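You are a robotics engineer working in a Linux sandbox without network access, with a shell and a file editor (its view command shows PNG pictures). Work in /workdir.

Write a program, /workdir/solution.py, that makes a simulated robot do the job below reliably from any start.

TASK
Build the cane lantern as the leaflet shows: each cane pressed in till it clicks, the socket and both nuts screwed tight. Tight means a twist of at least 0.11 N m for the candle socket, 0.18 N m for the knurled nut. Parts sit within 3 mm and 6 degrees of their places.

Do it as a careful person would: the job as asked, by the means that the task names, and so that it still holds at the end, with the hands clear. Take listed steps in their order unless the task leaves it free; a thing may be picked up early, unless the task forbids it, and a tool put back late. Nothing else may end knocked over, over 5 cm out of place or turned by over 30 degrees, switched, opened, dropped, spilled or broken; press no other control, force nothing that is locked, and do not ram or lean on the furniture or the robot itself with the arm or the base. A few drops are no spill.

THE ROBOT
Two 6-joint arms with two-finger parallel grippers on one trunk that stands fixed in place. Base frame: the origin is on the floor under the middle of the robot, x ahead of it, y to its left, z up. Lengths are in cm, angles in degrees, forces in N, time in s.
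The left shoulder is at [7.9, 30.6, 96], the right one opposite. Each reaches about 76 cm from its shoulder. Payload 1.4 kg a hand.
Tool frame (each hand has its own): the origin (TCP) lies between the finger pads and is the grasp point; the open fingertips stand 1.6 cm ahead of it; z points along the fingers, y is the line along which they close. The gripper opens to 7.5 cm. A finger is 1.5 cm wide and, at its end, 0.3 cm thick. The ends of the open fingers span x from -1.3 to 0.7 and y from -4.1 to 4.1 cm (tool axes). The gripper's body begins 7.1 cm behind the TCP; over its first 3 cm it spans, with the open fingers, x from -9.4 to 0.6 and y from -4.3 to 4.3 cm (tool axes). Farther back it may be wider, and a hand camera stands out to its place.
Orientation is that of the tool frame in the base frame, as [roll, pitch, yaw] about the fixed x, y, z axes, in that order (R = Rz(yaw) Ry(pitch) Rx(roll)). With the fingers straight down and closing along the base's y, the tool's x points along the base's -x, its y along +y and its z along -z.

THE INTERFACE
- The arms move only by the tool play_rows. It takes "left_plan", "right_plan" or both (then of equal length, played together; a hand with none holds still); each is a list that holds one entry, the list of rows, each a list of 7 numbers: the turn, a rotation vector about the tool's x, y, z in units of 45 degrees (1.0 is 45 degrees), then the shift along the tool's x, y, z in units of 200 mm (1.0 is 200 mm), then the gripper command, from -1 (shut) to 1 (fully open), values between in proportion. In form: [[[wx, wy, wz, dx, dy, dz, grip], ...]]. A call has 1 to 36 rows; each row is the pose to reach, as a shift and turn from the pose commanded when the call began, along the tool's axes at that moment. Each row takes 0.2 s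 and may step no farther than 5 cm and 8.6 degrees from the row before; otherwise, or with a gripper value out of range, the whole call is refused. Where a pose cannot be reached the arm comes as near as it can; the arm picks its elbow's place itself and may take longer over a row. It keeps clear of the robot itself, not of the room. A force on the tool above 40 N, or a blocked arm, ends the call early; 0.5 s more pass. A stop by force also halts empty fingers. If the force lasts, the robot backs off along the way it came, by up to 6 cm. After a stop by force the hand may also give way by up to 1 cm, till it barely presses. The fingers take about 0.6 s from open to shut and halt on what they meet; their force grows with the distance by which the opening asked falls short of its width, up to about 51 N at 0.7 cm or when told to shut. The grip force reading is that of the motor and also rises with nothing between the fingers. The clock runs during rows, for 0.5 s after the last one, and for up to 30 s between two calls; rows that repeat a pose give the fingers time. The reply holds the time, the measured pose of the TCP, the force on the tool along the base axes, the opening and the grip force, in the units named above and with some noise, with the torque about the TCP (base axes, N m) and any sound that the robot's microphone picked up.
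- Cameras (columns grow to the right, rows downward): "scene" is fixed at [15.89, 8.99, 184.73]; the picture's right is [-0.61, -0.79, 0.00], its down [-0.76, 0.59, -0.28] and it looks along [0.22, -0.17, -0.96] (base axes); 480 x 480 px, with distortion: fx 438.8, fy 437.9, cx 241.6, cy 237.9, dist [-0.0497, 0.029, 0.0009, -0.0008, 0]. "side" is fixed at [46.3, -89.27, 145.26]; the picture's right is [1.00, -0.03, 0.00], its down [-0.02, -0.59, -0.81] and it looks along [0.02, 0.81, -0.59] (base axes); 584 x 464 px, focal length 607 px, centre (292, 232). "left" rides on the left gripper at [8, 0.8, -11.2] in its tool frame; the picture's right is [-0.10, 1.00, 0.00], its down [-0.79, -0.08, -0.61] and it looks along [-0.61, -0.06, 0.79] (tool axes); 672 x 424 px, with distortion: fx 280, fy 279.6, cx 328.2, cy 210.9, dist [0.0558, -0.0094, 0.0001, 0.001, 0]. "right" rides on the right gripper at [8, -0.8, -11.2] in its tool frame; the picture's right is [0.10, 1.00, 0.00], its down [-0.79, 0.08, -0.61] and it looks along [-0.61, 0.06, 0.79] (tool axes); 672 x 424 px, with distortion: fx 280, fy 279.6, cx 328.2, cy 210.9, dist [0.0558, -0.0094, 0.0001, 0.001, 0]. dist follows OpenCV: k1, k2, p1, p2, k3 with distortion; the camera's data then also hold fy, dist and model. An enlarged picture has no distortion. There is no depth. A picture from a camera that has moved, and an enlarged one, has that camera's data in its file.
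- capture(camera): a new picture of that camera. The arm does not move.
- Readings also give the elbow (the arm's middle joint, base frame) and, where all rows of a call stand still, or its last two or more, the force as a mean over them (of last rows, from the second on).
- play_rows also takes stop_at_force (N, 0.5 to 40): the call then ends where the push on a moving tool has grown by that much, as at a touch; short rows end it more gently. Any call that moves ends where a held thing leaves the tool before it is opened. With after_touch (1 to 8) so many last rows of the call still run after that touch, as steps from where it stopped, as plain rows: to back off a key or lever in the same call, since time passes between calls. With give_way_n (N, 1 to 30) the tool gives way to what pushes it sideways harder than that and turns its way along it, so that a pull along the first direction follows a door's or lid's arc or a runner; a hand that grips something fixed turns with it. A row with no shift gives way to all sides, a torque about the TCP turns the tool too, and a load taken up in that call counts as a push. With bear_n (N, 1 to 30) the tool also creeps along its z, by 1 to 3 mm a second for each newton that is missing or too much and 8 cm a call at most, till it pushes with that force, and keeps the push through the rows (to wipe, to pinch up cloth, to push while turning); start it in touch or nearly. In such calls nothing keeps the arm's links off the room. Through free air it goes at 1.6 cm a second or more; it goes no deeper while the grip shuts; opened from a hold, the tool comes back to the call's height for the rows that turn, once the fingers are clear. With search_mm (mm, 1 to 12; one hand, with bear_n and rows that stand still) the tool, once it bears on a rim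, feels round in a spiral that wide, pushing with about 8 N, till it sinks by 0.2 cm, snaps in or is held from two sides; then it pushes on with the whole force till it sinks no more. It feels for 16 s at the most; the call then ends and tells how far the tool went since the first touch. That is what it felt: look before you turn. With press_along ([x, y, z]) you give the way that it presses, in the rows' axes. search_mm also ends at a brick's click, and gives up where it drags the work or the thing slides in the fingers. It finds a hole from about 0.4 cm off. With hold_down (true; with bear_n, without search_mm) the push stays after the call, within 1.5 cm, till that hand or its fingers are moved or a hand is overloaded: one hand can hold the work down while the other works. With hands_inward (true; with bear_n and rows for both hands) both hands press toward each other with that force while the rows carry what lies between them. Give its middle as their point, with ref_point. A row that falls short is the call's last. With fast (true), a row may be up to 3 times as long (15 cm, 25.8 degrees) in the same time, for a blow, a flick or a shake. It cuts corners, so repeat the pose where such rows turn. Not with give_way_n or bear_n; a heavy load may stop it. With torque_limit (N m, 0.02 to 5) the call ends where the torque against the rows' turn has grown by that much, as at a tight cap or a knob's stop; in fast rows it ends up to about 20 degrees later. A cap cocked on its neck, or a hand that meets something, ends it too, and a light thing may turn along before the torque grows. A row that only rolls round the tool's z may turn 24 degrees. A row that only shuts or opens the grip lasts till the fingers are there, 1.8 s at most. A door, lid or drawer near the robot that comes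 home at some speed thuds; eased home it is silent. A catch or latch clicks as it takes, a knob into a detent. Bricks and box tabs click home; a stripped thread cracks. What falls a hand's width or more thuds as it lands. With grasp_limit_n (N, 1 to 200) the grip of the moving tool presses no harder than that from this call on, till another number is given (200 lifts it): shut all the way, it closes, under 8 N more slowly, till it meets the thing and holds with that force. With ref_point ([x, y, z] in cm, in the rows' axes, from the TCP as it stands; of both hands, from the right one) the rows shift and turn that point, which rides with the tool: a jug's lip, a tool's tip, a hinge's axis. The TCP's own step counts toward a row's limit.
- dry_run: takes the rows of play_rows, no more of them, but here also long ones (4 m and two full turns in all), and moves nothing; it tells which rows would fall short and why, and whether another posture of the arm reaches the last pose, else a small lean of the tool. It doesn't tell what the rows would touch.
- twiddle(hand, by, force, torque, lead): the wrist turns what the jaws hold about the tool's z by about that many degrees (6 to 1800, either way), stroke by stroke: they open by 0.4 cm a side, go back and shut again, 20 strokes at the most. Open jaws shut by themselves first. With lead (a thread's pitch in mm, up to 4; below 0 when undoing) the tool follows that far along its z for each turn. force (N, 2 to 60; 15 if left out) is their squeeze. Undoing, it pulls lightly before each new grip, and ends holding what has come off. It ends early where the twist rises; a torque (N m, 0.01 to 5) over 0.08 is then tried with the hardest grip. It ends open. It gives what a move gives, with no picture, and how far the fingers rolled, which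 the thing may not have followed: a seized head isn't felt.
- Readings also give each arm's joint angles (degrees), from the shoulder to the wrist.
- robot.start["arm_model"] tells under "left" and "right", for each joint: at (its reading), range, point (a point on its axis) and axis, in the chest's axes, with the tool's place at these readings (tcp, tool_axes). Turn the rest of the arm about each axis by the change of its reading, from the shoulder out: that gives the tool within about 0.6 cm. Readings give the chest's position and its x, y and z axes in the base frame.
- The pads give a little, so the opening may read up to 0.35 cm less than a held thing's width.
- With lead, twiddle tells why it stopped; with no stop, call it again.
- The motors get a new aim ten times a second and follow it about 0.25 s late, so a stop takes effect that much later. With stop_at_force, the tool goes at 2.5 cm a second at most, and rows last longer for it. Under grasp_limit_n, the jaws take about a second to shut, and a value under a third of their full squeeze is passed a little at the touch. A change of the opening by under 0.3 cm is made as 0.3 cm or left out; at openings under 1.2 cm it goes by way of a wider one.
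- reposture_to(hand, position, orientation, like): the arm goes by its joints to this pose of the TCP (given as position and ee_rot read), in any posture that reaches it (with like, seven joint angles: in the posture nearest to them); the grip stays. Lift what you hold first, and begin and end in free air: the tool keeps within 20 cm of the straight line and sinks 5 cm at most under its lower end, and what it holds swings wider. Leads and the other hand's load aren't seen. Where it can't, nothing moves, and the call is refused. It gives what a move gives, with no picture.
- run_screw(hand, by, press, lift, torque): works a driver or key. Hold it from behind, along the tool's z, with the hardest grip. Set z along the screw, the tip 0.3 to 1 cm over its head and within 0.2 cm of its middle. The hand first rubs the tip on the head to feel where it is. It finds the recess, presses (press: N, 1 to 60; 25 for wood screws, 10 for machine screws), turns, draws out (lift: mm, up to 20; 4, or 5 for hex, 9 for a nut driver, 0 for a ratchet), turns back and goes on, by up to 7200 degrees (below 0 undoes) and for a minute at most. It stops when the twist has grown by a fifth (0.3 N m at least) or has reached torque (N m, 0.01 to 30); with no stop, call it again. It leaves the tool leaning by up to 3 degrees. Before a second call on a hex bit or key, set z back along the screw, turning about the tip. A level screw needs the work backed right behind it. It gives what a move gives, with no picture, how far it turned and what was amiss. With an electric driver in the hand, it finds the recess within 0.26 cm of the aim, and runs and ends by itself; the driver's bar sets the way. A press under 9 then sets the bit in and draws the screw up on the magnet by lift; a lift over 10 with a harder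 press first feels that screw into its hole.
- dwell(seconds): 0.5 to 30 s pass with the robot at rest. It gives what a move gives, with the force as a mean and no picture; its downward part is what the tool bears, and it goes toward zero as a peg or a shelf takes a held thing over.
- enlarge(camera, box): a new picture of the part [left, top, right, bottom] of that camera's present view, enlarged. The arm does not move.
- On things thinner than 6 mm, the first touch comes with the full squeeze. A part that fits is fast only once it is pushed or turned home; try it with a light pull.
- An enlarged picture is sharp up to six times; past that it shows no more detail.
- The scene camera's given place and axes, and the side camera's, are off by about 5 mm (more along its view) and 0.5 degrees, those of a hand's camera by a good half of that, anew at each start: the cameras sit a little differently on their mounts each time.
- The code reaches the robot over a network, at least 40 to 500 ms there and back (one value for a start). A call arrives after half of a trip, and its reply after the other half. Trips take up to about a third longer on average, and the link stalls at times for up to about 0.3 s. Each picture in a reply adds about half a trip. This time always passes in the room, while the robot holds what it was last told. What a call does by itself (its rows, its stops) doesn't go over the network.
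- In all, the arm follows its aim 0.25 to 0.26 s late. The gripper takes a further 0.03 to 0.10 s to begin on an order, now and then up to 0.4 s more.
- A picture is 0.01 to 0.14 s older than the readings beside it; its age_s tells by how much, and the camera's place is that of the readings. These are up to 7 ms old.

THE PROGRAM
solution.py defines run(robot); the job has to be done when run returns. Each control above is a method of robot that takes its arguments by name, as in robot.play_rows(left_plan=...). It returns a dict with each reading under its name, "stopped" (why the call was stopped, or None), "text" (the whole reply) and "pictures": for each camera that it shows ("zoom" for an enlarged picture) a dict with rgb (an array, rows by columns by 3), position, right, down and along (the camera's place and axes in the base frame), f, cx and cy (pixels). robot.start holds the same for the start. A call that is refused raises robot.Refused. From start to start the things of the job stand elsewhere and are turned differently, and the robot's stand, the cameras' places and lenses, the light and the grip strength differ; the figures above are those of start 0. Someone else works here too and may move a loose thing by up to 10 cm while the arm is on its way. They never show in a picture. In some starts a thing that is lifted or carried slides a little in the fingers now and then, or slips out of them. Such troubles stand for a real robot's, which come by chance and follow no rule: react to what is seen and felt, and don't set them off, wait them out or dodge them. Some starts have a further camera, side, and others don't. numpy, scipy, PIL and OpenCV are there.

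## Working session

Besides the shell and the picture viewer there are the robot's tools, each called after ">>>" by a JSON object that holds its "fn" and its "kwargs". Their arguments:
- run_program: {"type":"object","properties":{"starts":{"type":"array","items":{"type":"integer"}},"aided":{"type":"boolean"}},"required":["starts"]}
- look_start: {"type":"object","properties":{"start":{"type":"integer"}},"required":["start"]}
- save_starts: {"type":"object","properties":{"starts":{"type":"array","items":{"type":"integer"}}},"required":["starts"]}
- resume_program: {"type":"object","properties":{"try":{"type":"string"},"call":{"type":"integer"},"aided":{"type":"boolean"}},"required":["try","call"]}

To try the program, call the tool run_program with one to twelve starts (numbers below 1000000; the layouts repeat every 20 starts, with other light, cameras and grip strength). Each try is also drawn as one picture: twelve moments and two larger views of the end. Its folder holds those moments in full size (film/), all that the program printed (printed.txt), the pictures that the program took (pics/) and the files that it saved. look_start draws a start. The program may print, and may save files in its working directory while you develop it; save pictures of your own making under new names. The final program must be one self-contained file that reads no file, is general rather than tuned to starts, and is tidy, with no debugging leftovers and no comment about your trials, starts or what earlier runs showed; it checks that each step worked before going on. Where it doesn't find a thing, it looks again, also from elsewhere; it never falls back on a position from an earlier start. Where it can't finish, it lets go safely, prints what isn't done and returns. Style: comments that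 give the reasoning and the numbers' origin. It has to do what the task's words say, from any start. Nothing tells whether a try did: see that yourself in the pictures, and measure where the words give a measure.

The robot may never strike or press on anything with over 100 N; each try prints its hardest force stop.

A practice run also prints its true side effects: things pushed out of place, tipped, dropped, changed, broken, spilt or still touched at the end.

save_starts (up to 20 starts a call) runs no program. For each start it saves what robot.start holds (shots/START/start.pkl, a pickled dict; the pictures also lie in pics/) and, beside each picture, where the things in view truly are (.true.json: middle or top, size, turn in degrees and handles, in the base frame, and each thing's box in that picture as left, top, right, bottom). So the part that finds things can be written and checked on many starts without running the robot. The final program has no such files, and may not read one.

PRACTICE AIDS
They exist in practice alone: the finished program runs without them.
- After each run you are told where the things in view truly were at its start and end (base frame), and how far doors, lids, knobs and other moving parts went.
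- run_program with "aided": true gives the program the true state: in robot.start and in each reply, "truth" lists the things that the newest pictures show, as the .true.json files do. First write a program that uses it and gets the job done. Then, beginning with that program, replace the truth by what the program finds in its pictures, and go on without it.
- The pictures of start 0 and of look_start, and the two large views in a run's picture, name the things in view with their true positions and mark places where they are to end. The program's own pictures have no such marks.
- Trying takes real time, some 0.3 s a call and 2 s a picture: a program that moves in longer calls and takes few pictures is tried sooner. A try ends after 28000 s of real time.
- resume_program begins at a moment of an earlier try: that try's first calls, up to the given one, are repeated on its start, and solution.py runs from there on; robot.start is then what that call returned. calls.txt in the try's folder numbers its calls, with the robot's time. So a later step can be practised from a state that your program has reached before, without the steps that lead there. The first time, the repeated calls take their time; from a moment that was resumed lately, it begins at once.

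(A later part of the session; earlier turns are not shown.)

```bash
cd /workdir; cat src/g_bench.py
```

```text
# ---------------------------------------------------------------- what stands where

SHAPES = {'foot': FOOT, 'ring': RING, 'socket': SOCKET, 'candle': CANDLE, 'glass': GLASS, 'nut': NUT, 'cane': CANE}
LOOSE = ('socket', 'candle', 'glass', 'ring', 'nut 1', 'nut 2')

# How far a thing may differ from where it was noted, as three shifts and three turns.
ANYWHERE = [2, 2, 2, 6, 6, 6]  # seen by an arm that is not calibrated yet
ON_TABLE = [1.5, 1.5, 0.3, 0.3, 0.3, 3]
IN_HAND = [0.2, 0.12, 0.15, 0.7, 2, 1]  # in the tool's axes: the pads leave it free mainly in x and about y
SLID = [0.6, 0.12, 0.6, 0.7, 8, 1]


def clearance(points, barrels):
    """The least distance from points to barrels (x, y, radius, bottom, top), each taken down to the table."""
    if len(barrels) == 0:
        return np.inf
    aside = flat_distance(points[:, None], barrels[:, :3]) - barrels[:, 2]
    above = points[:, 2:] - barrels[:, 4]
    return (np.hypot(aside.clip(0), above.clip(0)) + np.maximum(aside, above).clip(max=0)).min()


def hidden(eye, points, barrels):
    """The share of points that barrels hide from eye."""
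    return np.any([ray_hits(eye, points, barrel, 0) < 1 for barrel in barrels], 0).mean()


def beyond(eye, points, height):
    """Where the rays from eye through points come down to a height."""
    return eye + (points - eye) * (eye[2] - height) / np.maximum(eye[2] - points[:, 2:], 0.1)


def levelled(T, height):
    return upright(np.r_[T[:2, 3], height], bearing(T[:3, 0]))


class Calibration:
    """Least squares over sightings of level plates, for the arms' offsets and camera seats and the plates' poses."""

    # How large each unknown may be.  Per arm: four terms for each joint's offset (the robot's description gives
    # 2 to 6 degrees in all), then the seat's shifts and turns.  Per plate: x, y and yaw.  Last, the table.
    ARM_SPREAD = np.r_[[0.6, 1.2, 1.2, 2.5, 2, 3.5], [0.7] * 6, [0.5] * 6, [0.4] * 6, [0.3] * 3, [0.35] * 3]
    SPREAD = np.r_[ARM_SPREAD, ARM_SPREAD, [1, 1, 10] * 2, 0.3]

    def __init__(self, arms, plates):
        self.arms, self.surveyed, self.plates = arms, plates, dict(plates)
        self.sightings = []
        self.x = np.zeros(len(self.SPREAD))

    def count(self, arm):
        return sum(sighting[0] is arm for sighting in self.sightings)

    def add(self, arm, name, seen):
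        self.sightings.append((arm, name, arm.q, arm.read, seen))
        for _ in range(4):
            normal, pull = np.diag(self.SPREAD ** -2), -self.x / self.SPREAD ** 2
            for sighting in self.sightings:
                miss, slopes = self.linearised(*sighting)
                weighted = slopes.T / np.sqrt(1 + miss @ miss / 20)  # a stray sighting counts for less
                normal, pull = normal + weighted @ slopes, pull + weighted @ miss
            self.x += np.linalg.solve(normal, pull)
            for each, own in zip(self.arms, self.x[:60].reshape(2, 30)):
                each.offset_terms = own[:24].reshape(4, 6).copy()
                each.seat = each.stated_seat @ frame(own[24:27], rot(own[27:]))
            for plate, (x, y, yaw) in zip(self.surveyed, self.x[60:66].reshape(2, 3)):
                self.plates[plate] = nudged(self.surveyed[plate], np.array([x, y, self.x[66], 0, 0, yaw]))

    def discord(self):
        """The mean square of the sightings' misses, in units of their noise."""
        return np.mean([np.sum(self.linearised(*sighting)[0] ** 2) for sighting in self.sightings])

    def linearised(self, arm, name, q, read, seen):
        """A sighting's miss and its slopes, in units of its noise: 0.2 degrees, and what that makes at its range."""
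        tool = arm.as_true(read, q)
        camera = tool @ arm.seat
        plate = camera @ seen

        def at_plate(twists, origin):
            return np.vstack([twists[:3] + np.radians(np.cross(twists[3:].T, plate[:3, 3] - origin)).T, twists[3:]])

        joints = at_plate(arm.forward(q + arm.offsets(q))[1], tool[:3, 3])
        slopes = np.zeros((6, len(self.x)))
        own, its = 30 * self.arms.index(arm), 60 + 3 * list(self.surveyed).index(name)
        slopes[:, own:own + 24] = np.tile(joints, 4) * arm.offset_basis(q).ravel()
        slopes[:, own + 24:own + 30] = at_plate(np.kron(np.eye(2), camera[:3, :3]), camera[:3, 3])
        slopes[[0, 1, 5, 2], [its, its + 1, its + 2, 66]] = -1
        noise = np.repeat([np.radians(0.2) * np.linalg.norm(seen[:3, 3]), 0.2], 3)
        return gap_to(plate, self.plates[name]) / noise, slopes / noise[:, None]


class Bench:
    """The table and the things on it."""

    def __init__(self, robot, arms):
        self.robot, self.arms = robot, arms
        self.table = 74.0  # a table's usual height; calibrate() measures it
        self.shapes = {name: SHAPES[kind_of(name)] for name in LOOSE}
        self.shapes.update({'foot': FOOT, 'left rack': FULL_RACK, 'right rack': FULL_RACK})  # these change with the work
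        self.poses = {}
        self.others = []
        self.top_view = None
        self.scene_error = np.zeros(3)

    def scene_views(self):
        whole = View(self.robot.capture(camera='scene')['pictures']['scene'])
        corners = np.array([[0, 0, 0], [0, 33, 0], [33, 0, 0], [33, 33, 0]])
        boxes = [whole.box_round(corners + [x, y, self.table]) for x in (20, 53) for y in (-66, -33, 0, 33)]
        return [whole] + [View(self.robot.enlarge(camera='scene', box=box)['pictures']['zoom']) for box in boxes if box]

    def read_off(self, views, names, error):
        """Find the named things in pictures from one place.  Large ones come first, so as to rule them out."""
        top, shift = TopView(views, self.table, [arm.shoulder for arm in self.arms]), np.r_[error, 0, 0, 0]
        for name in set(self.poses) - set(names):
            top.claim(self.shapes[name], nudged(self.poses[name], shift))
        large = {'left rack': lambda: top.rack(1), 'right rack': lambda: top.rack(-1),
                 'foot': lambda: top.foot(self.shapes['foot']), 'ring': top.ring}
        small = {'socket': lambda: top.brass_disc(SOCKET, 1.0), 'nut 1': lambda: top.brass_disc(NUT, 0.8),
                 'nut 2': lambda: top.brass_disc(NUT, 0.8), 'candle': top.candle, 'glass': top.glass}
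        found = {name: finder() for name, finder in large.items() if name in names}
        top.leave_out_leaflets()
        found.update({name: finder() for name, finder in small.items() if name in names})
        return top, {name: nudged(T, -shift) for name, T in found.items() if T is not None}

    def survey(self, names):
        for arm in self.arms:
            self.park(arm)
        self.top_view, found = self.read_off(self.scene_views(), names, self.scene_error)
        self.others = self.top_view.other_things()
        if 'foot' in found and 'foot' in self.poses:  # from above, the foot looks the same after half a turn
            turn = bearing(found['foot'][:3, 0]) - bearing(self.poses['foot'][:3, 0])
            found['foot'] = found['foot'] @ upright(0, wrapped(turn, 180) - turn)
        self.poses.update(found)
        for name in names:
            if name not in found:
                raise Lost(name)

    def barrels(self, without=(), near=None):
        """All that a hand has to keep clear of."""
        rows = list(self.others)
        for name, pose in self.poses.items():
            if name not in without:
                for x, y, radius, low, high, _ in self.shapes[name].barrels + self.shapes[name].screens:
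                    rows.append((*carried(pose, [x, y, 0])[:2], radius, pose[2, 3] + low, pose[2, 3] + high + 0.2))
        rows = np.array(rows).reshape(-1, 5)
        return rows if near is None else rows[flat_distance(rows[:, :3], near) - rows[:, 2] < 22]

    @contextmanager
    def leaving_out(self, names):
        """For planning as if these things had been taken away."""
        poses, self.poses = self.poses, {name: pose for name, pose in self.poses.items() if name not in names}
        yield
        self.poses = poses

    # Getting about

    def headroom(self):
        return self.barrels()[:, 4].max(initial=self.table + POST_TOP) - self.table + 2

    def climb(self, arm, pose, room, bulk=None):
        """The way up from a pose till hand and load are room above the table, drawn in as far as reach demands."""
        rise = self.table + room - carried(pose, arm.bulk() if bulk is None else bulk)[:, 2].min()
        if arm.slack(raised(pose, max(rise, 0))) >= 0:
            return [raised(pose, max(rise, 0))]
        inward, way, count = toward(bearing(arm.shoulder - pose[:3, 3])), [pose], max(int(np.ceil(rise / 2)), 1)
        for _ in range(count):
            above = raised(way[-1], max(rise, 0) / count)
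            drawn_in = (frame(above[:3, 3] + by * inward, above[:3, :3]) for by in np.arange(0, 6, 0.5))
            way.append(next((T for T in drawn_in if arm.slack(T) >= 0), above))
        return way[1:]

    def travel(self, arm, goal, opening=None):
        """Up, across on the level and down to goal.  An empty hand passes above everything; a load goes as low
        as it can, so that it would not fall far; on the way the soft arm may dip by 1.5 cm."""
        for other in self.arms:
            if other is not arm:
                self.park(other)
        barrels, headroom, bulk = self.barrels(), self.headroom(), arm.bulk()
        least = max(carried(T, bulk)[:, 2].min() for T in (arm.pose, goal)) - self.table
        for room in np.r_[np.arange(least, headroom, 1.5) if arm.load else [], headroom]:
            up, down = self.climb(arm, arm.pose, room), self.climb(arm, goal, room)[::-1]
            if all(clearance(carried(T, bulk), barrels) > 2.3 for T in up[-1:] + arm.sweep(up[-1], down[0], 8)):
                break
        arm.move(*up, up[-1], down[0], speed=12 if arm.load else 18, opening=opening)  # a pause keeps the corner sharp
        if not np.allclose(down[0], goal):
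            arm.move(*down[1:], goal, speed=10)

    def park(self, arm):
        """Out to the side, where the arm hides nothing of the table and leaves the other one room."""
        swing = 70 * arm.outward
        goal = hand_pose(np.r_[(arm.shoulder + 27 * toward(swing))[:2], arm.shoulder[2] + 2], swing, 10)
        if flat_distance(arm.pose[:3, 3], goal[:3, 3]) > 4:
            arm.move(*self.climb(arm, arm.pose, self.headroom()), goal, speed=20)

    def nearest_arm(self, point):
        return min(self.arms, key=lambda arm: flat_distance(arm.shoulder, point))

    # Seeing

    def spot(self, arm, name, reach, view=None):
        """Look at a thing with a hand's camera and note where it stands.  reach is how far off it may be."""
        guess = levelled(self.poses[name], self.table)
        view = view or arm.look(carried(guess, self.shapes[name].hull(reach + 0.5)))
        self.poses[name] = self.best_fit(arm, name, view, guess, ON_TABLE, reach, 0.55).pose

    def best_fit(self, arm, name, view, guess, spread, reach, least):
        """A thing's fit, for which foot and ring are also tried at other turns."""
        shape, fits = self.shapes[name] + self.screens_round(guess, [name]), []
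        if arm.load:
            shape += arm.load.at(carried(inv(guess) @ arm.pose, arm.held[:3, 3])).as_screen()
        for yaw in {'foot': (0, -8, 8, -16, 16), 'ring': (0, -8.6, 8.6)}.get(name, (0,)):
            fit = Fit(view, shape, guess @ upright(0, yaw), spread, reach)
            fits.append(Fit(view, shape, fit.pose, spread, 0.3) if spread is ANYWHERE else fit)
            if fits[-1].support > 0.82:
                break
        fit = max(fits, key=lambda f: f.support)
        if fit.support < least:
            raise Lost(name)
        return fit

    def screens_round(self, pose, without=(), material=NOTHING):
        """What stands round an upright pose, as screens in its frame.  Of a part's own material, they blank its
        outline from behind as well."""
        return Shape(screens=[(*carried(inv(pose), [x, y, pose[2, 3]])[:2], r, low - pose[2, 3], high - pose[2, 3], material)
                              for x, y, r, low, high in self.barrels(without, near=pose[:3, 3])])

    def backdrop(self, arm, near):
        """A pose of the hand close to this one in which the load is seen against bare table."""
        barrels, bulk, rim = self.barrels(near=near[:3, 3]), arm.bulk(), carried(arm.held, arm.load.hull(0.4, 5))
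        lowest = carried(near, bulk)[:, 2].min() - self.table
        shifts = [np.array([x, y, room - lowest]) for x, y, room in product(range(-21, 22, 3), range(-21, 22, 3), (3, 7, 12))]
        best = (np.inf, near)
        for shift in sorted(shifts, key=np.linalg.norm):
            pose, cost = frame(near[:3, 3] + shift, near[:3, :3]), np.linalg.norm(shift) / 80
            if cost > best[0]:
                break
            eye = carried(pose, arm.seat[:3, 3])
            behind = beyond(eye, carried(pose, rim), self.table)
            cost += 1 - self.top_view.bare(behind + self.scene_error).mean()
            if cost < best[0] and clearance(carried(pose, bulk), barrels) > 2:
                cost += hidden(eye, behind, barrels)
                if cost < best[0] and arm.slack(pose) > 3:
                    best = (cost, pose)
        return best[1]

    def look_out(self, name):
        """Find a thing from above everything.  It may be hidden from one side."""
        point, shape = self.poses[name][:3, 3], self.shapes[name]
        arm = self.nearest_arm(point)
        for pose in self.viewpoints(arm, point, shape, 2):
            self.travel(arm, pose)
            try:
                self.spot(arm, name, 2.5)
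                return
            except Lost:
                continue
        raise Lost(name)

    def calibrate(self):
        """Have both arms look at foot and ring from many sides, which tells their errors and the table's height."""
        surveyed = {name: self.poses[name] for name in ('foot', 'ring')}
        calibration = Calibration(self.arms, surveyed)
        for arm in self.arms:
            for name in sorted(surveyed, key=lambda name: flat_distance(surveyed[name][:3, 3], arm.shoulder)):
                failures = 0
                for pose in self.viewpoints(arm, self.poses[name][:3, 3], RING, 7):
                    try:
                        self.travel(arm, pose)
                        self.sight(arm, name, calibration)
                    except Setback:
                        failures += 1
                        if failures > 2:
                            raise
        if calibration.discord() > 12:
            raise Setback('foot or ring was moved while it was being looked at')
        self.table = self.poses['foot'][2, 3]
        error = np.mean([surveyed[name][:3, 3] - self.poses[name][:3, 3] for name in surveyed], 0)
        self.scene_error += error * [1, 1, 0]
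        for name in set(self.poses) - set(surveyed):
            self.poses[name] = nudged(self.poses[name], np.r_[-error, 0, 0, 0])

    def sight(self, arm, name, calibration):
        guess, reach = self.poses[name], 4.5 if calibration.count(arm) < 4 else 2.5
        view = arm.look(carried(guess, self.shapes[name].hull(reach)))
        fit = self.best_fit(arm, name, view, guess, ANYWHERE, reach, 0.7)
        calibration.add(arm, name, inv(view.pose) @ fit.pose)
        self.poses.update(calibration.plates)

    def viewpoints(self, arm, point, shape, count):
        """Poses above everything with a shape at point in plain view: the nearest, then the most unlike postures."""
        rim, options = point + (shape.radius + 0.2) * toward(np.arange(0, 360, 30)), []
        swing, level = bearing(point - arm.shoulder), self.table + self.headroom() + 1
        barrels = [b for b in self.barrels(near=point) if flat_distance(b[:3], point) > max(b[2], shape.radius)]
        for roll, lean, back, higher in product((0, -35, 35, -70, 70), (0, 12, 25, 40), (-4, 2, 8, 14, 20, 26), (0, 8)):
            pose = hand_pose(point - back * toward(swing + roll / 2), swing + roll, lean)
            pose = raised(pose, level + higher - carried(pose, hand_points(FULL_OPENING))[:, 2].min())
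            view = arm.view_from(pose, arm.opening)
            pixels, eye = view.project(rim), view.pose[:3, 3]
            steep = flat_distance(eye, point) < (1.2 if shape.holes else 2) * (eye[2] - point[2])  # or holes close up
            if steep and view.shows(pixels, 25).all() and view.covered(pixels).mean() < 0.3 and arm.slack(pose) > 3:
                options.append((np.linalg.norm(eye - point) + 12 * hidden(eye, rim, barrels), arm.solve(pose)[0], pose))
        options.sort(key=lambda option: option[0])
        options = [option for option in options if option[0] < options[0][0] + 12]
        chosen = options[:1]
        while len(chosen) < min(count, len(options)):
            chosen.append(max(options, key=lambda o: min(np.linalg.norm((o[1] - c[1]) * [1, 1, 1, 1, 1, 0.5]) for c in chosen)))
        return [pose for _, _, pose in sorted(chosen, key=lambda c: (c is not chosen[0], c[1][5]))]
```

```bash
cd /workdir; cat src/h_hands.py
```

```text
# ---------------------------------------------------------------- choosing how to hold a part

LEANS = (0, 10, 20, 30, 38, 45, 50, 53, 55, 57, 60, 66, 72)  # leaning forward reaches farther, but sees and steers less well
Plan = namedtuple('Plan', 'cost arm take put')  # take and put are poses of the hand


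class Planner:
    """Weighs the ways in which a hand can get at a part: by reach, room and a free line of sight."""

    def __init__(self, bench):
        self.bench = bench

    def cost(self, arm, hand, opening, barrels, rise):
        """What it costs to have the hand at this pose and to come and go by way of the pose rise above it."""
        pinch = carried(hand, PINCH)
        roll = wrapped(heading_of(hand) - bearing(pinch - arm.shoulder))
        if abs(roll) > 112:
            return np.inf
        slack = arm.slack(hand)
        if slack < 0 or arm.slack(raised(hand, rise)) < 0:
            return np.inf
        points = np.vstack([hand_points(opening), hand_points(round(opening - 1.3, 1))])
        bulk = carried(hand, points)
        beside = barrels[flat_distance(barrels[:, :3], pinch) > barrels[:, 2]]
        around = beside[beside[:, 4] > bulk[:, 2].min()]
        way = [hand] + self.bench.climb(arm, raised(hand, rise), self.bench.headroom(), points)[:-1]
        room = min(min(clearance(carried(T, points), around) for T in way), bulk[points[:, 2] < -5, 2].min() - self.bench.table)
        if room < 0.2:
            return np.inf
        eye = carried(raised(hand, rise), arm.seat[:3, 3])
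        below = pinch - np.linspace(0, min(pinch[2] - self.bench.table - 0.5, 6), 5)[:, None] * UP
        sight = hidden(eye, below, around) + hidden(eye, beyond(eye, below, self.bench.table), beside)
        return max(0, 15 - slack) / 8 + abs(roll) / 75 + 2 * max(0, 1.3 - room) ** 2 + sight

    def ways(self, arm, name, pose, hold, rise):
        """The costs and hand poses of one hold on a part at pose, for each turn at which the part looks the same."""
        grasp = grasp_of(name)
        here = name in self.bench.poses and flat_distance(self.bench.poses[name][:3, 3], pose[:3, 3]) < 0.1
        barrels = self.bench.barrels([] if here else [name], near=pose[:3, 3])
        hands = [pose @ upright(0, yaw) @ hold for yaw in np.arange(0, 359, grasp.period or 7.5)]
        swing = bearing(pose[:3, 3] - arm.shoulder)
        hands.sort(key=lambda hand: wrapped(heading_of(hand) - swing))
        return [(self.cost(arm, hand, grasp.opening, barrels, rise), hand) for hand in hands]

    def best_way(self, *how):
        return min(self.ways(*how), key=lambda way: way[0])

    def stroke(self, *how):
        """The best arc for screwing, clockwise from above: its cost, the hand at its start, and its angle."""
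        ways, best = self.ways(*how), (np.inf, None, 0)
        for first, last in product(range(len(ways)), repeat=2):
            if 4 <= first - last <= 18:
                angle = 7.5 * (first - last)
                cost = max(way[0] for way in ways[last:first + 1]) + 150 / angle
                best = min(best, (cost, ways[first][1], angle), key=lambda arc: arc[0])
        return best

    @staticmethod
    def holds(name, lean):
        """Hand poses in the part's frame, a little higher if the camera would otherwise come down on the table."""
        grasp = grasp_of(name)
        holds = [pinching(grasp.pinch + grasp.tip * UP, heading, lean) for heading in grasp.headings]
        return [raised(T, np.clip(0.3 - carried(T, hand_points(grasp.opening))[:, 2].min(), 0, 0.45)) for T in holds]

    def plan(self, name, start, end, most_lean, arms=None, screwed=False):
        """The cheapest way to bring a part from one pose to another, or None.  It has to stay upright, so the
        hand leans alike at both."""
        best = Plan(np.inf, None, None, None)
        for lean, arm in product([lean for lean in LEANS if lean <= most_lean], arms or self.bench.arms):
            for hold in self.holds(name, lean) if lean_cost(lean) < best.cost else ():
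                take = self.best_way(arm, name, start, hold, rise_over(name))
                if take[0] + lean_cost(lean) < best.cost:
                    put = (self.stroke if screwed else self.best_way)(arm, name, end, hold, rise_over(name))
                    best = min(best, Plan(take[0] + put[0] + lean_cost(lean), arm, take[1], put[1]), key=lambda p: p.cost)
        return best if best.arm else None

    def free_places(self, radius, without, gap):
        """Places on the table where a thing of this radius has a gap to all else."""
        top = self.bench.top_view
        inside = (top.distance_to(~top.top | ~top.likely) > radius + 1.5) & (np.abs(top.grid[..., 1]) < 50)
        places = top.along_ray(top.grid[::4, ::4][inside[::4, ::4]], 0) - self.bench.scene_error
        places[:, 2] = self.bench.table
        barrels = self.bench.barrels(without)
        return places[(flat_distance(places[:, None], barrels[:, :3]) - barrels[:, 2]).min(1) > radius + gap]


def lean_cost(lean):
    return (lean / 22) ** 2


def rise_over(name):
    """How far above its grip the hand has to be for the fingertips to clear the part."""
    return SHAPES[kind_of(name)].height - grasp_of(name).tip + 2


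# ---------------------------------------------------------------- taking and putting

class Hands:
    """The motions that all steps are made of.  A hand pose that is planned on a thing goes along with it."""

    def __init__(self, bench):
        self.bench = bench

    def approach(self, arm, name, marker, hand):
        """Hover over a part, look at the thing that marks its place, and come down with the fingers open."""
        bench, grasp, rise = self.bench, grasp_of(name), rise_over(name)
        planned = levelled(bench.poses[marker], bench.table)
        bench.travel(arm, raised(hand, rise), grasp.opening)
        bench.spot(arm, marker, 1.5)
        moved = bench.poses[marker] @ inv(planned) @ hand
        if flat_distance(moved[:3, 3], hand[:3, 3]) > 1.5:
            raise Setback('the %s has shifted, so its grasp is planned anew' % marker)
        hand = frame(moved[:3, 3], rot((heading_of(moved) - heading_of(hand)) * UP) @ hand[:3, :3]) @ frame([0, -arm.middle, 0])
        arm.move(raised(hand, rise), speed=3)
        arm.name = name
        for height in [h for h in (2.0, 1.0, 0.4) if h < rise] + [0.0]:
            arm.steer(raised(hand, height))

    @staticmethod
    def has_hold(arm):
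        return -0.5 < arm.width - grasp_of(arm.name).width < 0.3

    def close_on(self, arm, pose):
        """Shut the fingers on a part at pose.  They draw it into their middle plane."""
        arm.grip(0, grasp_of(arm.name).force)
        if not self.has_hold(arm):
            raise Lost(arm.name)
        arm.origin, arm.held = (arm.pose, pose), inv(arm.pose) @ pose
        arm.held[1, 3] += arm.middle - self.pinch_in_hand(arm)[1]

    @staticmethod
    def pinch_in_hand(arm):
        grasp = grasp_of(arm.name)
        pinches = [carried(arm.held @ upright(0, yaw), grasp.pinch + grasp.tip * UP) for yaw in np.arange(0, 359, grasp.period or 360)]
        return min(pinches, key=lambda point: np.linalg.norm(point - PINCH))

    @staticmethod
    def lift(arm, shape, height):
        arm.load, arm.weight = shape, grasp_of(arm.name).weight
        arm.move(raised(arm.pose, height), speed=4)

    def look_in_hand(self, arm):
        """Measure how the load sits in the fingers, with a wider search if it seems to have slid.  Only the part
        of its outline that has bare table behind it is trusted."""
        guess, about = arm.pose @ arm.held, arm.pose @ frame(PINCH)
        view = arm.look(carried(guess, arm.load.hull(1.5)))
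        shape = arm.load + self.bench.screens_round(levelled(guess, guess[2, 3]), material=arm.load.barrels[0][5])
        fit, wide = Fit(view, shape, guess, IN_HAND, 0.5, about), Fit(view, shape, guess, SLID, 1.5, about)
        if wide.support > max(fit.support + 0.1, 0.7):
            fit = wide
        if fit.support > 0.55:
            arm.held = inv(arm.pose) @ fit.pose
        if fit.support > 0.7 and not grasp_of(arm.name).period:
            arm.middle += 0.5 * (self.pinch_in_hand(arm)[1] - arm.middle)
        return fit.support

    @staticmethod
    def holding_at(arm, hand, place):
        """The pose nearest to hand that has the load stand at place, or at a turn of it that looks the same."""
        load, period = inv(place) @ hand @ arm.held, grasp_of(arm.name).period
        yaw = bearing((rot(np.degrees(np.cross(load[:3, 2], UP))) @ load[:3, :3])[:, 0])
        return place @ upright(0, yaw - wrapped(yaw, period) if period else yaw) @ inv(arm.held)

    def let_go(self, arm):
        arm.grip(grasp_of(arm.name).opening)
        name, arm.name, arm.load = arm.name, None, None
        arm.move(raised(arm.pose, rise_over(name)), speed=5)

    def set_down(self, arm, hand, place):
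        """Stand the load on the table, which may be half a centimetre from where it is thought to be."""
        name, shape, goal = arm.name, arm.load, self.holding_at(arm, hand, place)
        self.bench.travel(arm, raised(goal, 1.8))
        self.look_in_hand(arm)
        goal = self.holding_at(arm, hand, place)
        arm.steer(raised(goal, 1.0))
        self.feel_down(arm, goal, 0.9, -1.0)
        arm.weight = 0.0
        arm.steer(raised(arm.pose, -0.1), learn=False)
        self.bench.poses[name], self.bench.shapes[name] = levelled(arm.pose @ arm.held, self.bench.table), shape
        self.let_go(arm)

    @staticmethod
    def height_over(arm, goal):
        return carried(arm.pose, arm.tip[:3, 3])[2] - carried(goal, arm.tip[:3, 3])[2]

    def feel_down(self, arm, goal, start, end):
        """Sink from start to end above goal, or till the tool no longer follows.  Returns the height reached."""
        for height in np.linspace(start, end, int(np.ceil((start - end) / 0.35)) + 1)[1:]:
            arm.steer(raised(goal, height), learn=False)
            if self.height_over(arm, goal) > height + 0.3:
                break
        return self.height_over(arm, goal)

    def aim(self, arm, marker, hand, seat):
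        """The hand's pose for the load in its seat.  The camera rides with the load, so the arm's errors cancel out."""
        self.bench.spot(arm, marker, 1.0)
        return self.holding_at(arm, hand, self.bench.poses[marker] @ frame(seat))

    def look_ahead(self, arm, marker, hand, seat):
        """Make sure from on high that the thing that is to take the load is still there."""
        bench = self.bench
        high = bench.climb(arm, self.holding_at(arm, hand, bench.poses[marker] @ frame(seat)), bench.headroom())[-1]
        places = [frame(high[:3, 3] - back * toward(heading_of(high)), high[:3, :3]) for back in (0, 3, 6, 9)]
        views = [arm.view_from(T, arm.width) for T in places]
        rim = carried(bench.poses[marker], bench.shapes[marker].hull(0))
        shown = [view.shows(view.project(rim)).mean() - 0.05 * k - (arm.slack(T) < 0) for k, (view, T) in enumerate(zip(views, places))]
        bench.travel(arm, places[np.argmax(shown)])
        bench.spot(arm, marker, 2.5)

    def line_up(self, arm, marker, hand, seat, mouth, hover):
        """Bring the load to just over the mouth of its seat, with a look before and after the last descent."""
        self.bench.travel(arm, raised(self.holding_at(arm, hand, self.bench.poses[marker] @ frame(seat)), hover))
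        goal = self.aim(arm, marker, hand, seat)
        for height in [hover - 0.4] + ([mouth + 1.3] if hover > mouth + 2 else []) + [mouth + 0.8]:
            arm.steer(raised(goal, height))
        return self.aim(arm, marker, hand, seat)

    def sink(self, arm, goal, start, rest):
        """Go down from start above goal, with a light push if the load stops short of rest.  Returns its height."""
        arm.settle(raised(goal, start))
        height = self.feel_down(arm, goal, start, -0.3)
        for force in (3, 5, 5, 5):
            if height < rest + 0.1:
                break
            arm.press(raised(goal, height - 0.1), force)
            before, height = height, self.height_over(arm, goal)
            if force == 5 and before - height < 0.1:
                break
        return height

    def sound_mouth(self, arm, goal, mouth):
        """Set the load down beside its seat's middle, on the mouth, to learn its true height in the hand.

        The picture tells its direction from the camera well, so it is corrected along that line.
        """
        beside = nudged(goal, np.r_[0.7 * toward(heading_of(goal) + 90), 0, 0, 0])
        arm.settle(raised(beside, mouth + 0.6), within=0.15)
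        arm.press(raised(beside, self.feel_down(arm, beside, mouth + 0.6, mouth - 0.8) - 0.1), 3)
        error, sight = self.height_over(arm, goal) - mouth, arm.held[:3, 3] - arm.seat[:3, 3]
        arm.steer(raised(beside, mouth + error + 1.2), learn=False)
        arm.held = nudged(arm.held, np.r_[error * sight / -(goal[2, :3] @ sight), 0, 0, 0])

    @staticmethod
    def likeliest(misses):
        """Where a seat is most likely to lie (ahead, aside) from where the pictures put it, given the landings
        that missed it.  Pictures err most along the line of sight, and a thread takes only within a millimetre."""
        offsets = np.array(list(product(np.arange(-0.5, 0.7, 0.03), np.arange(-0.3, 0.31, 0.03))))
        odds = np.exp(-0.5 * np.sum(((offsets - [0.1, 0]) / [0.14, 0.07]) ** 2, 1))
        for miss in misses:
            odds *= 1 - 0.85 * np.exp(-(flat_distance(offsets, miss) / 0.11) ** 2)
        return offsets[np.argmax(odds)]

    def lower_into(self, arm, marker, hand, seat, fitting, hover):
        """Start the load in its seat, feeling about for it in small hops.  Returns the hand's pose for the load
        right home."""
        bench, depth, arm.heard = self.bench, fitting.mouth - fitting.rest, ''
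        self.look_ahead(arm, marker, hand, seat)
        for _ in range(3):
            bench.travel(arm, bench.backdrop(arm, raised(self.holding_at(arm, hand, bench.poses[marker] @ frame(seat)), hover)))
            self.look_in_hand(arm)
            aim = self.line_up(arm, marker, hand, seat, fitting.mouth, hover)
            if depth < 0.5:  # too shallow to tell in from out by the pictures' heights
                self.sound_mouth(arm, aim, fitting.mouth)
                aim = self.holding_at(arm, hand, bench.poses[marker] @ frame(seat))
            axes, misses = toward(heading_of(aim) + np.array([0, 90])), []
            for _ in range(8):
                goal = nudged(aim, np.r_[self.likeliest(misses) @ axes, 0, 0, 0])
                if misses or depth < 0.5:
                    arm.steer(raised(goal, fitting.mouth + 0.7), learn=False)
                height = self.sink(arm, goal, fitting.mouth + 0.35, fitting.rest)
                if height < fitting.rest + min(0.5, depth / 2):
                    return goal
                misses.append(axes @ gap_to(aim @ arm.tip, arm.pose @ arm.tip)[:3])
                arm.steer(raised(goal, fitting.mouth + 1.2), learn=False)
            arm.move(raised(goal, hover), speed=3)
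        raise Setback('the %s would not go in' % arm.name)

    @staticmethod
    def snap_in(arm, goal):
        """Press a cane home.  Its click comes at 13 to 18 N."""
        for force in (9, 13, 16, 19, 23, 28):
            if 'snap' not in arm.heard:
                arm.press(goal, force)
        arm.steer(goal, learn=False)
        return 'snap' in arm.heard

    @staticmethod
    def turn(arm, hand, first, last, press=0.0, **options):
        """Swing the hand clockwise, from first to last degrees past this pose, about the upright axis between its
        pads, and press down along it."""
        axis = frame(carried(hand, PINCH + [0, arm.middle, 0]))
        angles = np.linspace(first, last, int(np.ceil(abs(last - first) / 7.6)) + 1)
        rows = [arm.sprung(arm.as_read(axis @ upright(0, -angle) @ inv(axis) @ hand), -press * UP, PINCH) for angle in angles]
        arm.play(arm.line(arm.command, rows[0], 4) + rows[1:] + rows[-1:], **options)

    def screw(self, arm, hand, angle, piece, idle):
        """One stroke, in pieces so that the lantern is not swung far once the part is down.  True if it is down.

        idle collects the twists read in free turns: they are the wrist's own friction.
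        """
        for first in np.arange(0, angle, piece):
            self.turn(arm, hand, first, min(first + piece, angle), press=7, torque_limit=0.15)
            if arm.reply['stopped'] or arm.twist > np.median(idle) + 0.1:
                return True
            idle.append(arm.twist)
        return False

    def pull_tight(self, arm, hand, twist):
        """Inch on till the twist read has reached the one given.  Returns the most that it reached.

        The foot alone would turn along at about 0.16 N m; pressed down with 12 N it holds three times that.
        """
        most = 0.0
        for first in np.arange(0, 40, 1.25):
            self.turn(arm, hand, first, first + 1.25, press=12)
            most = max(most, arm.twist)
            if most > twist:
                break
        return most
```

```bash
cd /workdir; cat src/i_build.py; cat ed.py sb.sh; ls runs | tail -30
```

```text
# ---------------------------------------------------------------- the job

THREAD_PITCH = 0.125
HALVES = (range(1, 7), range(8, 14))  # the stations on either side of the line through the posts


class Builder:
    """The leaflet's steps.  Each can be begun again after a setback."""

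    def __init__(self, robot):
        self.arms = [Arm(robot, side) for side in ('right', 'left')]
        self.bench = Bench(robot, self.arms)
        self.planner, self.hands = Planner(self.bench), Hands(self.bench)
        self.fitted = {}  # the parts on the lantern, with their seats in its frame
        self.racked = {arm.side: list(range(6)) for arm in self.arms}
        self.halves = None
        self.thread_left = {}  # how far each screwed part is reckoned to stand above its seat

    # Keeping the books

    def loose(self):
        return [name for name in LOOSE if name not in self.fitted]

    def note_fitted(self, name, seat):
        self.fitted[name] = seat
        shape = BARE_FOOT
        for station in HOLES:
            if 'cane %d' % station not in self.fitted:
                shape += FOOT_HOLE.at(STATIONS[station])
        for part, place in self.fitted.items():
            added = SHAPES[kind_of(part)].at(place)
            shape += added.as_screen() if kind_of(part) in ('socket', 'candle', 'glass', 'nut') else added
        self.bench.shapes['foot'] = shape

    def note_racked(self, side, places):
        self.racked[side], self.bench.shapes[side + ' rack'] = places, rack_with(places)

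    def seat_of(self, name, station=None):
        return FITTINGS[kind_of(name)].seat * UP + (0 if station is None else STATIONS[station])

    def on_lantern(self, seat):
        return levelled(self.bench.poses['foot'], self.bench.table) @ frame(seat)

    # Making room

    def strain(self, places, yaw):
        """How hard the arms would have to stretch for a lantern at each of these places.

        With the fingers nearly upright they reach about 46 cm for screwing and 50 cm for pressing; within 36 cm
        of the trunk they have little room.
        """
        stations = places[:, None] + carried(upright(0, yaw), STATIONS)
        right, left = (flat_distance(stations, arm.shoulder) for arm in self.arms)
        centre = np.min([flat_distance(places, arm.shoulder) for arm in self.arms], 0)
        posts = np.minimum(right, left)[:, list(POSTS)].max(1)
        canes = np.min([np.maximum(right[:, a].max(1), left[:, b].max(1)) for a, b in (HALVES, HALVES[::-1])], 0)
        cramped = 36 - flat_distance(places, np.zeros(3))
        return sum((excess.clip(0) / 3.5) ** 2 for excess in (centre - 45, posts - 46, canes - 50, cramped))

    def in_the_way(self, places):
        """For each loose part, whether it stands too near a lantern at each of these places."""
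        return {name: flat_distance(places, self.bench.poses[name][:3, 3]) < PLATE_RADIUS + SHAPES[kind_of(name)].radius + 2
                for name in self.loose()}

    def place_foot(self):
        """Stand the foot where both arms can work on it, clearing as few things away as may be."""
        bench = self.bench
        bench.look_out('foot')
        start = levelled(bench.poses['foot'], bench.table)
        places = self.planner.free_places(PLATE_RADIUS, ['foot'] + self.loose(), 5)
        crowd = sum(self.in_the_way(places).values())
        sites = [(cost, upright(place, yaw)) for yaw in range(0, 180, 15)
                 for cost, place in zip(self.strain(places, yaw) + 1.2 * crowd + 0.8, places) if cost < 8]
        sites.sort(key=lambda site: site[0])
        staying = self.strain(start[None, :3, 3], bearing(start[:3, 0]))[0]
        for cost, site in sites[:60]:
            if cost > staying:
                return
            blockers = [name for name, near in self.in_the_way(site[:3, 3]).items() if near]
            with bench.leaving_out(blockers):
                if not self.plan_foot(site):
                    continue
            for name in blockers:
                self.shift(name, site)
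            bench.look_out('foot')
            plan = self.plan_foot(site)
            if plan:
                self.take('foot', plan)
                return self.hands.set_down(plan.arm, plan.put, site)
        raise Setback('there is no place for the foot')

    def plan_foot(self, site):
        return self.planner.plan('foot', levelled(self.bench.poses['foot'], self.bench.table), site, 45)

    def shift(self, name, site):
        """Move a loose part to a free place within easy reach and clear of the lantern's site."""
        self.bench.look_out(name)
        seen = levelled(self.bench.poses[name], self.bench.table)
        inward = toward(bearing(self.bench.nearest_arm(seen[:3, 3]).shoulder - seen[:3, 3]))
        for nearer in (0, 0.6, 1.2):  # at full stretch, a thing may prove that much nearer than it looks from afar
            start = self.bench.poses[name] = frame(seen[:3, 3] + nearer * inward, seen[:3, :3])
            for place in self.parking_places(name, start, site):
                plan = self.planner.plan(name, start, place, LEANS[-1])
                if plan:
                    self.take(name, plan)
                    return self.hands.set_down(plan.arm, plan.put, place)
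        raise Setback('the %s cannot be got at' % name)

    def parking_places(self, name, start, site):
        radius = SHAPES[kind_of(name)].radius
        places = self.planner.free_places(radius, [name], 3)
        places = places[flat_distance(places, site[:3, 3]) > PLATE_RADIUS + radius + 4]
        barrels = np.vstack([self.bench.barrels([name]), [*site[:2, 3], PLATE_RADIUS, 0, 0]])
        gap = (flat_distance(places[:, None], barrels[:, :3]) - barrels[:, 2]).min(1) - radius
        shoulder = self.bench.nearest_arm(start[:3, 3]).shoulder
        handy = max(40, flat_distance(start[:3, 3], shoulder) - 24)  # a hand that leans far forward cannot come close
        cost = (np.abs(flat_distance(places, shoulder) - handy) - 5).clip(0) / 3 + (7 - gap).clip(0) / 2 + flat_distance(places, start[:3, 3]) / 20
        return [frame(place, start[:3, :3]) for place in places[np.argsort(cost)[:40:2]]]

    # Taking a part and fitting it

    def take(self, name, plan):
        bench = self.bench
        self.hands.approach(plan.arm, name, name, plan.take)
        self.hands.close_on(plan.arm, bench.poses[name])
        del bench.poses[name]
        self.hands.lift(plan.arm, bench.shapes[name], 2.5)

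    def fetch(self, name, seat):
        """Take a loose part in a hold that suits its seat, first bringing it nearer if there is none."""
        bench, screwed = self.bench, FITTINGS[kind_of(name)].twist > 0
        for most_lean in (20 if screwed else 30, 45):
            bench.look_out(name)
            plan = self.planner.plan(name, levelled(bench.poses[name], bench.table), self.on_lantern(seat), most_lean, screwed=screwed)
            if plan:
                self.take(name, plan)
                return plan
            if most_lean < 45:
                self.shift(name, bench.poses['foot'])
        raise Setback('the %s cannot be brought to its place' % name)

    def hover_over(self, name, seat):
        """The height over its seat at which a part clears all that stands under it."""
        radius, lantern = SHAPES[kind_of(name)].radius, self.bench.shapes['foot']
        tops = [b[4] for b in lantern.barrels + lantern.screens if flat_distance(seat, b[:3]) < radius + b[2]]
        return max(FITTINGS[kind_of(name)].mouth, max(tops) - seat[2]) + 1.5

    def fit(self, name, station=None):
        """Put a part in its place.  One that is screwed gets its first turn before it is let go."""
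        seat, fitting, hands = self.seat_of(name, station), FITTINGS[kind_of(name)], self.hands
        plan = self.fetch(name, seat)
        arm = plan.arm
        goal = hands.lower_into(arm, 'foot', plan.put, seat, fitting, self.hover_over(name, seat))
        resting = raised(goal, hands.height_over(arm, goal))
        if fitting.twist:
            hold = inv(self.on_lantern(seat)) @ plan.put
            angle = self.planner.stroke(arm, name, self.on_lantern(seat), hold, rise_over(name))[2]
            hands.screw(arm, resting, angle, 67.5, [0.05])
            self.thread_left[name] = fitting.rest - THREAD_PITCH * angle / 360
            resting = arm.pose
        arm.steer(resting, learn=False)
        hands.let_go(arm)
        self.note_fitted(name, seat)

    def fit_cane(self, side):
        """Press the nearest cane of an arm's rack into the farthest free hole of its half, so that none of
        them stands in the camera's way."""
        bench, hands, rack = self.bench, self.hands, side + ' rack'
        arm = next(arm for arm in self.arms if arm.side == side)
        free = [k for k in self.halves[side] if 'cane %d' % k not in self.fitted]
        station = max(free, key=lambda k: flat_distance(self.on_lantern(STATIONS[k])[:3, 3], arm.shoulder))
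        name, seat, place = 'cane %d' % station, self.seat_of('cane', station), min(self.racked[side])
        start = levelled(bench.poses[rack], bench.table) @ frame(RACK_PLACES[place])
        plan = self.planner.plan(name, start, self.on_lantern(seat), 45, [arm])
        if not plan:
            raise Setback('a cane is out of reach')
        hands.approach(arm, name, rack, plan.take)
        hands.close_on(arm, bench.poses[rack] @ frame(RACK_PLACES[place]))
        self.note_racked(side, [k for k in self.racked[side] if k != place])
        hands.lift(arm, CANE, RACK_TOP + 1)
        goal = hands.lower_into(arm, 'foot', plan.put, seat, FITTINGS['cane'], self.hover_over(name, seat))
        if not hands.snap_in(arm, goal):
            raise Setback('a cane did not click')
        hands.let_go(arm)
        self.note_fitted(name, seat)

    def share_out_holes(self):
        def stretch(halves):
            return max(flat_distance(carried(self.bench.poses['foot'], STATIONS[half]), arm.shoulder).max()
                       for arm, half in zip(self.arms, halves))
        self.halves = dict(zip(('right', 'left'), min((HALVES, HALVES[::-1]), key=stretch)))

    def tighten(self, name):
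        """Screw a part down stroke by stroke.  Pressing on it keeps the foot from turning along."""
        bench, hands, seat = self.bench, self.hands, self.fitted[name]
        grasp, fitting = grasp_of(name), FITTINGS[kind_of(name)]
        options = [(*self.planner.stroke(arm, name, self.on_lantern(seat), self.planner.holds(name, lean)[0], rise_over(name)), arm, lean)
                   for arm in self.arms for lean in LEANS[:6]]
        cost, hand, angle, arm, _ = min(options, key=lambda option: option[0] + lean_cost(option[4]))
        if hand is None:
            raise Setback('the %s is out of reach' % name)
        hand = raised(hand, 0.2)  # pressing sinks the fingertips that much, and rubbing on the ring would pass for twist
        hold = inv(self.on_lantern(seat)) @ hand @ frame([0, -arm.middle, 0])
        hands.approach(arm, name, 'foot', raised(hand, self.thread_left[name]))
        idle, down = [0.05], False
        for _ in range(int(3500 / angle)):
            arm.grip(0, 200 if down else 30)
            if not hands.has_hold(arm):
                raise Setback('the fingers missed the %s' % name)
            start = bench.poses['foot'] @ frame(seat) @ hold
            start = raised(start, hands.height_over(arm, start))
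            if down:
                # The readings scatter by 0.04 N m, so the twist is taken well past the one asked.
                down, twist = False, hands.pull_tight(arm, start, np.median(idle) + 1.3 * fitting.twist + 0.1)
                if twist - np.median(idle) > fitting.twist + 0.06:
                    arm.steer(arm.pose, learn=False)
                    return hands.let_go(arm)
            else:
                down = hands.screw(arm, start, angle, 67.5 if self.thread_left[name] > 0.2 else 22.5, idle)
            turned = wrapped(heading_of(start) - heading_of(arm.pose))
            self.thread_left[name] = max(0.0, self.thread_left[name] - THREAD_PITCH * turned / 360)
            arm.steer(arm.pose, learn=False)
            arm.grip(grasp.opening)
            bench.spot(arm, 'foot', 1.5)
            start = raised(bench.poses['foot'] @ frame(seat) @ hold, self.thread_left[name])
            hands.turn(arm, raised(start, 0.5), wrapped(heading_of(start) - heading_of(arm.pose)), 0)
            arm.steer(start)
        raise Setback('the %s does not get tight' % name)

    # Setbacks

    def put_back(self, arm):
        """Return the load to where it was taken."""
        hand, pose = arm.origin
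        if kind_of(arm.name) != 'cane':
            return self.hands.set_down(arm, hand, levelled(pose, self.bench.table))
        rack = arm.side + ' rack'
        place = int(np.argmin(flat_distance(carried(self.bench.poses[rack], RACK_PLACES), pose[:3, 3])))
        goal = self.hands.lower_into(arm, rack, hand, RACK_PLACES[place], INTO_RACK, INTO_RACK.mouth + 1.5)
        arm.steer(goal, learn=False)
        self.note_racked(arm.side, self.racked[arm.side] + [place])
        self.hands.let_go(arm)

    def recover(self, setback):
        """Get both hands empty and clear, and find again whatever is not where it was."""
        for arm in self.arms:
            if arm.load:
                arm.grip(arm.opening)
            if arm.load and self.hands.has_hold(arm):
                self.put_back(arm)
            elif arm.name:
                self.hands.let_go(arm)
        lantern_lost = 'foot' not in self.bench.poses or isinstance(setback, Lost) and setback.name == 'foot'
        if isinstance(setback, Lost) or any(name not in self.bench.poses for name in ['foot'] + self.loose()):
            self.bench.survey(['foot'] * lantern_lost + self.loose())
        if lantern_lost:
            self.bench.look_out('foot')

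    def attempt(self, step):
        """Try a step up to five times.  Returns the last setback if it never worked."""
        setback = None
        for _ in range(5):
            try:
                if setback:
                    self.recover(setback)
                step()
                return None
            except (Setback, self.bench.robot.Refused) as trouble:
                setback = trouble
        return setback

    def prepare(self):
        self.bench.poses.clear()
        self.bench.survey(list(self.bench.shapes))
        self.bench.calibrate()

    def steps(self):
        return [('finding the parts', self.prepare), ('the foot', self.place_foot),
                ('the socket', lambda: self.fit('socket')), ('tightening the socket', lambda: self.tighten('socket')),
                ('the candle', lambda: self.fit('candle')), ('the glass', lambda: self.fit('glass')),
                ('sharing', self.share_out_holes),
                *[('a cane', lambda side=side: self.fit_cane(side)) for side in ('right', 'left') for _ in range(6)],
                ('the ring', lambda: self.fit('ring')),
                ('nut 1', lambda: self.fit('nut 1', 0)), ('tightening nut 1', lambda: self.tighten('nut 1')),
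                ('nut 2', lambda: self.fit('nut 2', 7)), ('tightening nut 2', lambda: self.tighten('nut 2'))]
def sub(path, old, new, count=1):
    s=open(path).read()
    assert old in s, (path, old[:70])
    open(path,'w').write(s.replace(old,new,count))
def between(path, a, b, new):
    s=open(path).read(); i=s.index(a); j=s.index(b,i) if b else len(s)
    open(path,'w').write(s[:i]+new+s[j:])
for d in runs/$1_start*; do echo "== ${d##*start} $(grep -cE ' sink ' $d/log.txt) sinks"; grep -E "SETBACK|GAVE|Error|thud|crack|out of reach" $d/log.txt | sed "s/recover> SETBACK//;s/attempt><lambda>>//;s/\[('right.*\] //" | cut -c1-170 | head -${2:-5}; done
025_start0
026_start0
027_start0
028_start0
029_start0
030_start0
031_start21
031_start22
031_start23
031_start24
031_start25
031_start26
031_start27
031_start28
031_start29
031_start34
031_start36
031_start38
032_start30
032_start31
032_start32
032_start33
032_start35
032_start37
032_start39
032_start42
032_start43
032_start54
032_start56
032_start58
```

```bash
cd /workdir; ./sb.sh 032 8; for s in 35 43 54; do echo "=== $s"; grep -nE "STEP|approach>|lower_into|SETBACK|GAVE" runs/032_start$s/log.txt | cut -c1-170 | grep -v cane | tail -22; done
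```

```text
=== 35
755:[715 1156s]   lower_into height 0.08
792:[750 1212s]   lower_into height -0.13
834:[785 1269s]   lower_into height 0.07
843:[792 1281s] === STEP 19 the ring
846:[794 1289s] approach> left ring [40.04 15.17 75.8 ] heading -25 lean 0
854:[804 1305s] lower_into> left ring [32.65 -7.61 83.4 ] heading -76 lean 0
881:[829 1333s]   lower_into height 0.04
886:[833 1337s] === STEP 20 nut 1
889:[835 1342s] approach> left nut 1 [60.57 27.74 76.06] heading -0 lean 20
897:[845 1359s] lower_into> left nut 1 [32.52 -7.77 85.06] heading -16 lean 20
1019:[955 1501s]   lower_into height 0.79
1026:[961 1512s] === STEP 21 tightening nut 1
1027:[961 1512s] approach> right nut 1 [32.78 -7.63 85.86] heading 74 lean 0
1267:[1180 1889s] === STEP 22 nut 2
1272:[1185 1905s] approach> left nut 2 [73.2  37.84 75.84] heading -8 lean 50
1293:[1209 1942s] approach> left nut 2 [54.64 23.39 76.06] heading -7 lean 20
1301:[1219 1959s] lower_into> left nut 2 [45.22 -4.68 85.06] heading 3 lean 20
1506:[1405 2200s] recover> SETBACK Lost('the foot is not where it was') [('right', None, 4.04, None), ('left', 'nut 2', 2.44, None)] attempt><lambda>>fit>lower_into>line_
1521:[1428 2222s] recover> SETBACK Lost('the foot is not where it was') [('right', None, 4.04, None), ('left', None, 3.96, None)] attempt>recover>survey>
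1525:[1438 2222s] recover> SETBACK Lost('the foot is not where it was') [('right', None, 4.04, None), ('left', None, 3.96, None)] attempt>recover>survey>
1529:[1448 2222s] recover> SETBACK Lost('the foot is not where it was') [('right', None, 4.04, None), ('left', None, 3.96, None)] attempt>recover>survey>
1533:[1458 2222s] GAVE UP 22 nut 2 the foot is not where it was
=== 43
1:[0 0s] === STEP 0 finding the parts
62:[68 130s] === STEP 1 the foot
67:[74 159s] approach> left ring [39.74  5.81 75.97] heading -42 lean 10
87:[98 204s] approach> right foot [51.18 -5.71 81.3 ] heading 8 lean 20
106:[119 239s] === STEP 2 the socket
109:[121 243s] approach> right socket [ 30.49 -22.74  76.89] heading 15 lean 0
117:[131 261s] lower_into> right socket [35.08  8.5  78.69] heading -247 lean 0
155:[165 309s]   lower_into height 0.19
160:[169 316s] recover> SETBACK Setback('a move was cut short') [('right', None, 4.18, None), ('left', None, 4.6, None)] attempt><lambda>>fit>_let_go>let_go>move>run_rows
166:[184 336s] recover> SETBACK Lost('the socket is not where it was') [('right', None, 4.18, None), ('left', None, 4.6, None)] attempt><lambda>>fit>fetch>look_out>
172:[199 352s] recover> SETBACK Lost('the socket is not where it was') [('right', None, 4.18, None), ('left', None, 4.6, None)] attempt><lambda>>fit>fetch>look_out>
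178:[214 369s] recover> SETBACK Lost('the socket is not where it was') [('right', None, 4.18, None), ('left', None, 4.6, None)] attempt><lambda>>fit>fetch>look_out>
184:[229 385s] GAVE UP 2 the socket the socket is not where it was
=== 54
934:[883 1486s]   lower_into height 0.10
943:[890 1499s] === STEP 19 the ring
946:[892 1504s] approach> left ring [46.14  7.08 75.97] heading -45 lean 0
954:[902 1521s] lower_into> left ring [39.21 -6.03 83.57] heading -123 lean 0
981:[927 1560s]   lower_into height 0.04
986:[931 1564s] === STEP 20 nut 1
991:[936 1583s] approach> right nut 1 [ 68.72 -15.5   76.08] heading 15 lean 45
1013:[960 1623s] approach> right nut 1 [ 50.64 -25.08  76.2 ] heading 8 lean 10
1021:[970 1642s] lower_into> right nut 1 [49.01 -5.15 85.2 ] heading 74 lean 10
1051:[997 1678s]   lower_into height 0.76
1058:[1003 1690s] === STEP 21 tightening nut 1
1059:[1003 1690s] approach> right nut 1 [49.11 -5.19 86.12] heading 74 lean 10
1307:[1226 2116s] === STEP 22 nut 2
1312:[1231 2132s] approach> left nut 2 [47.54 32.81 76.12] heading 8 lean 0
1333:[1255 2170s] approach> left nut 2 [47.25 34.94 76.21] heading 8 lean 30
1341:[1265 2190s] lower_into> left nut 2 [ 39.61 -13.3   85.21] heading -36 lean 30
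1383:[1302 2247s]   lower_into height 0.72
1390:[1307 2256s] recover> SETBACK Setback('a move was cut short') [('right', None, 4.0, None), ('left', None, 4.06, None)] attempt><lambda>>fit>_let_go>let_go>move>run_r
1394:[1318 2264s] recover> SETBACK Lost('the nut 2 is not where it was') [('right', None, 4.0, None), ('left', None, 4.03, None)] attempt>recover>survey>
1398:[1328 2264s] recover> SETBACK Lost('the nut 2 is not where it was') [('right', None, 4.0, None), ('left', None, 4.03, None)] attempt>recover>survey>
1402:[1338 2264s] recover> SETBACK Lost('the nut 2 is not where it was') [('right', None, 4.0, None), ('left', None, 4.03, None)] attempt>recover>survey>
1406:[1348 2264s] GAVE UP 22 nut 2 the nut 2 is not where it wasbash: ./sb.sh: Permission denied
```

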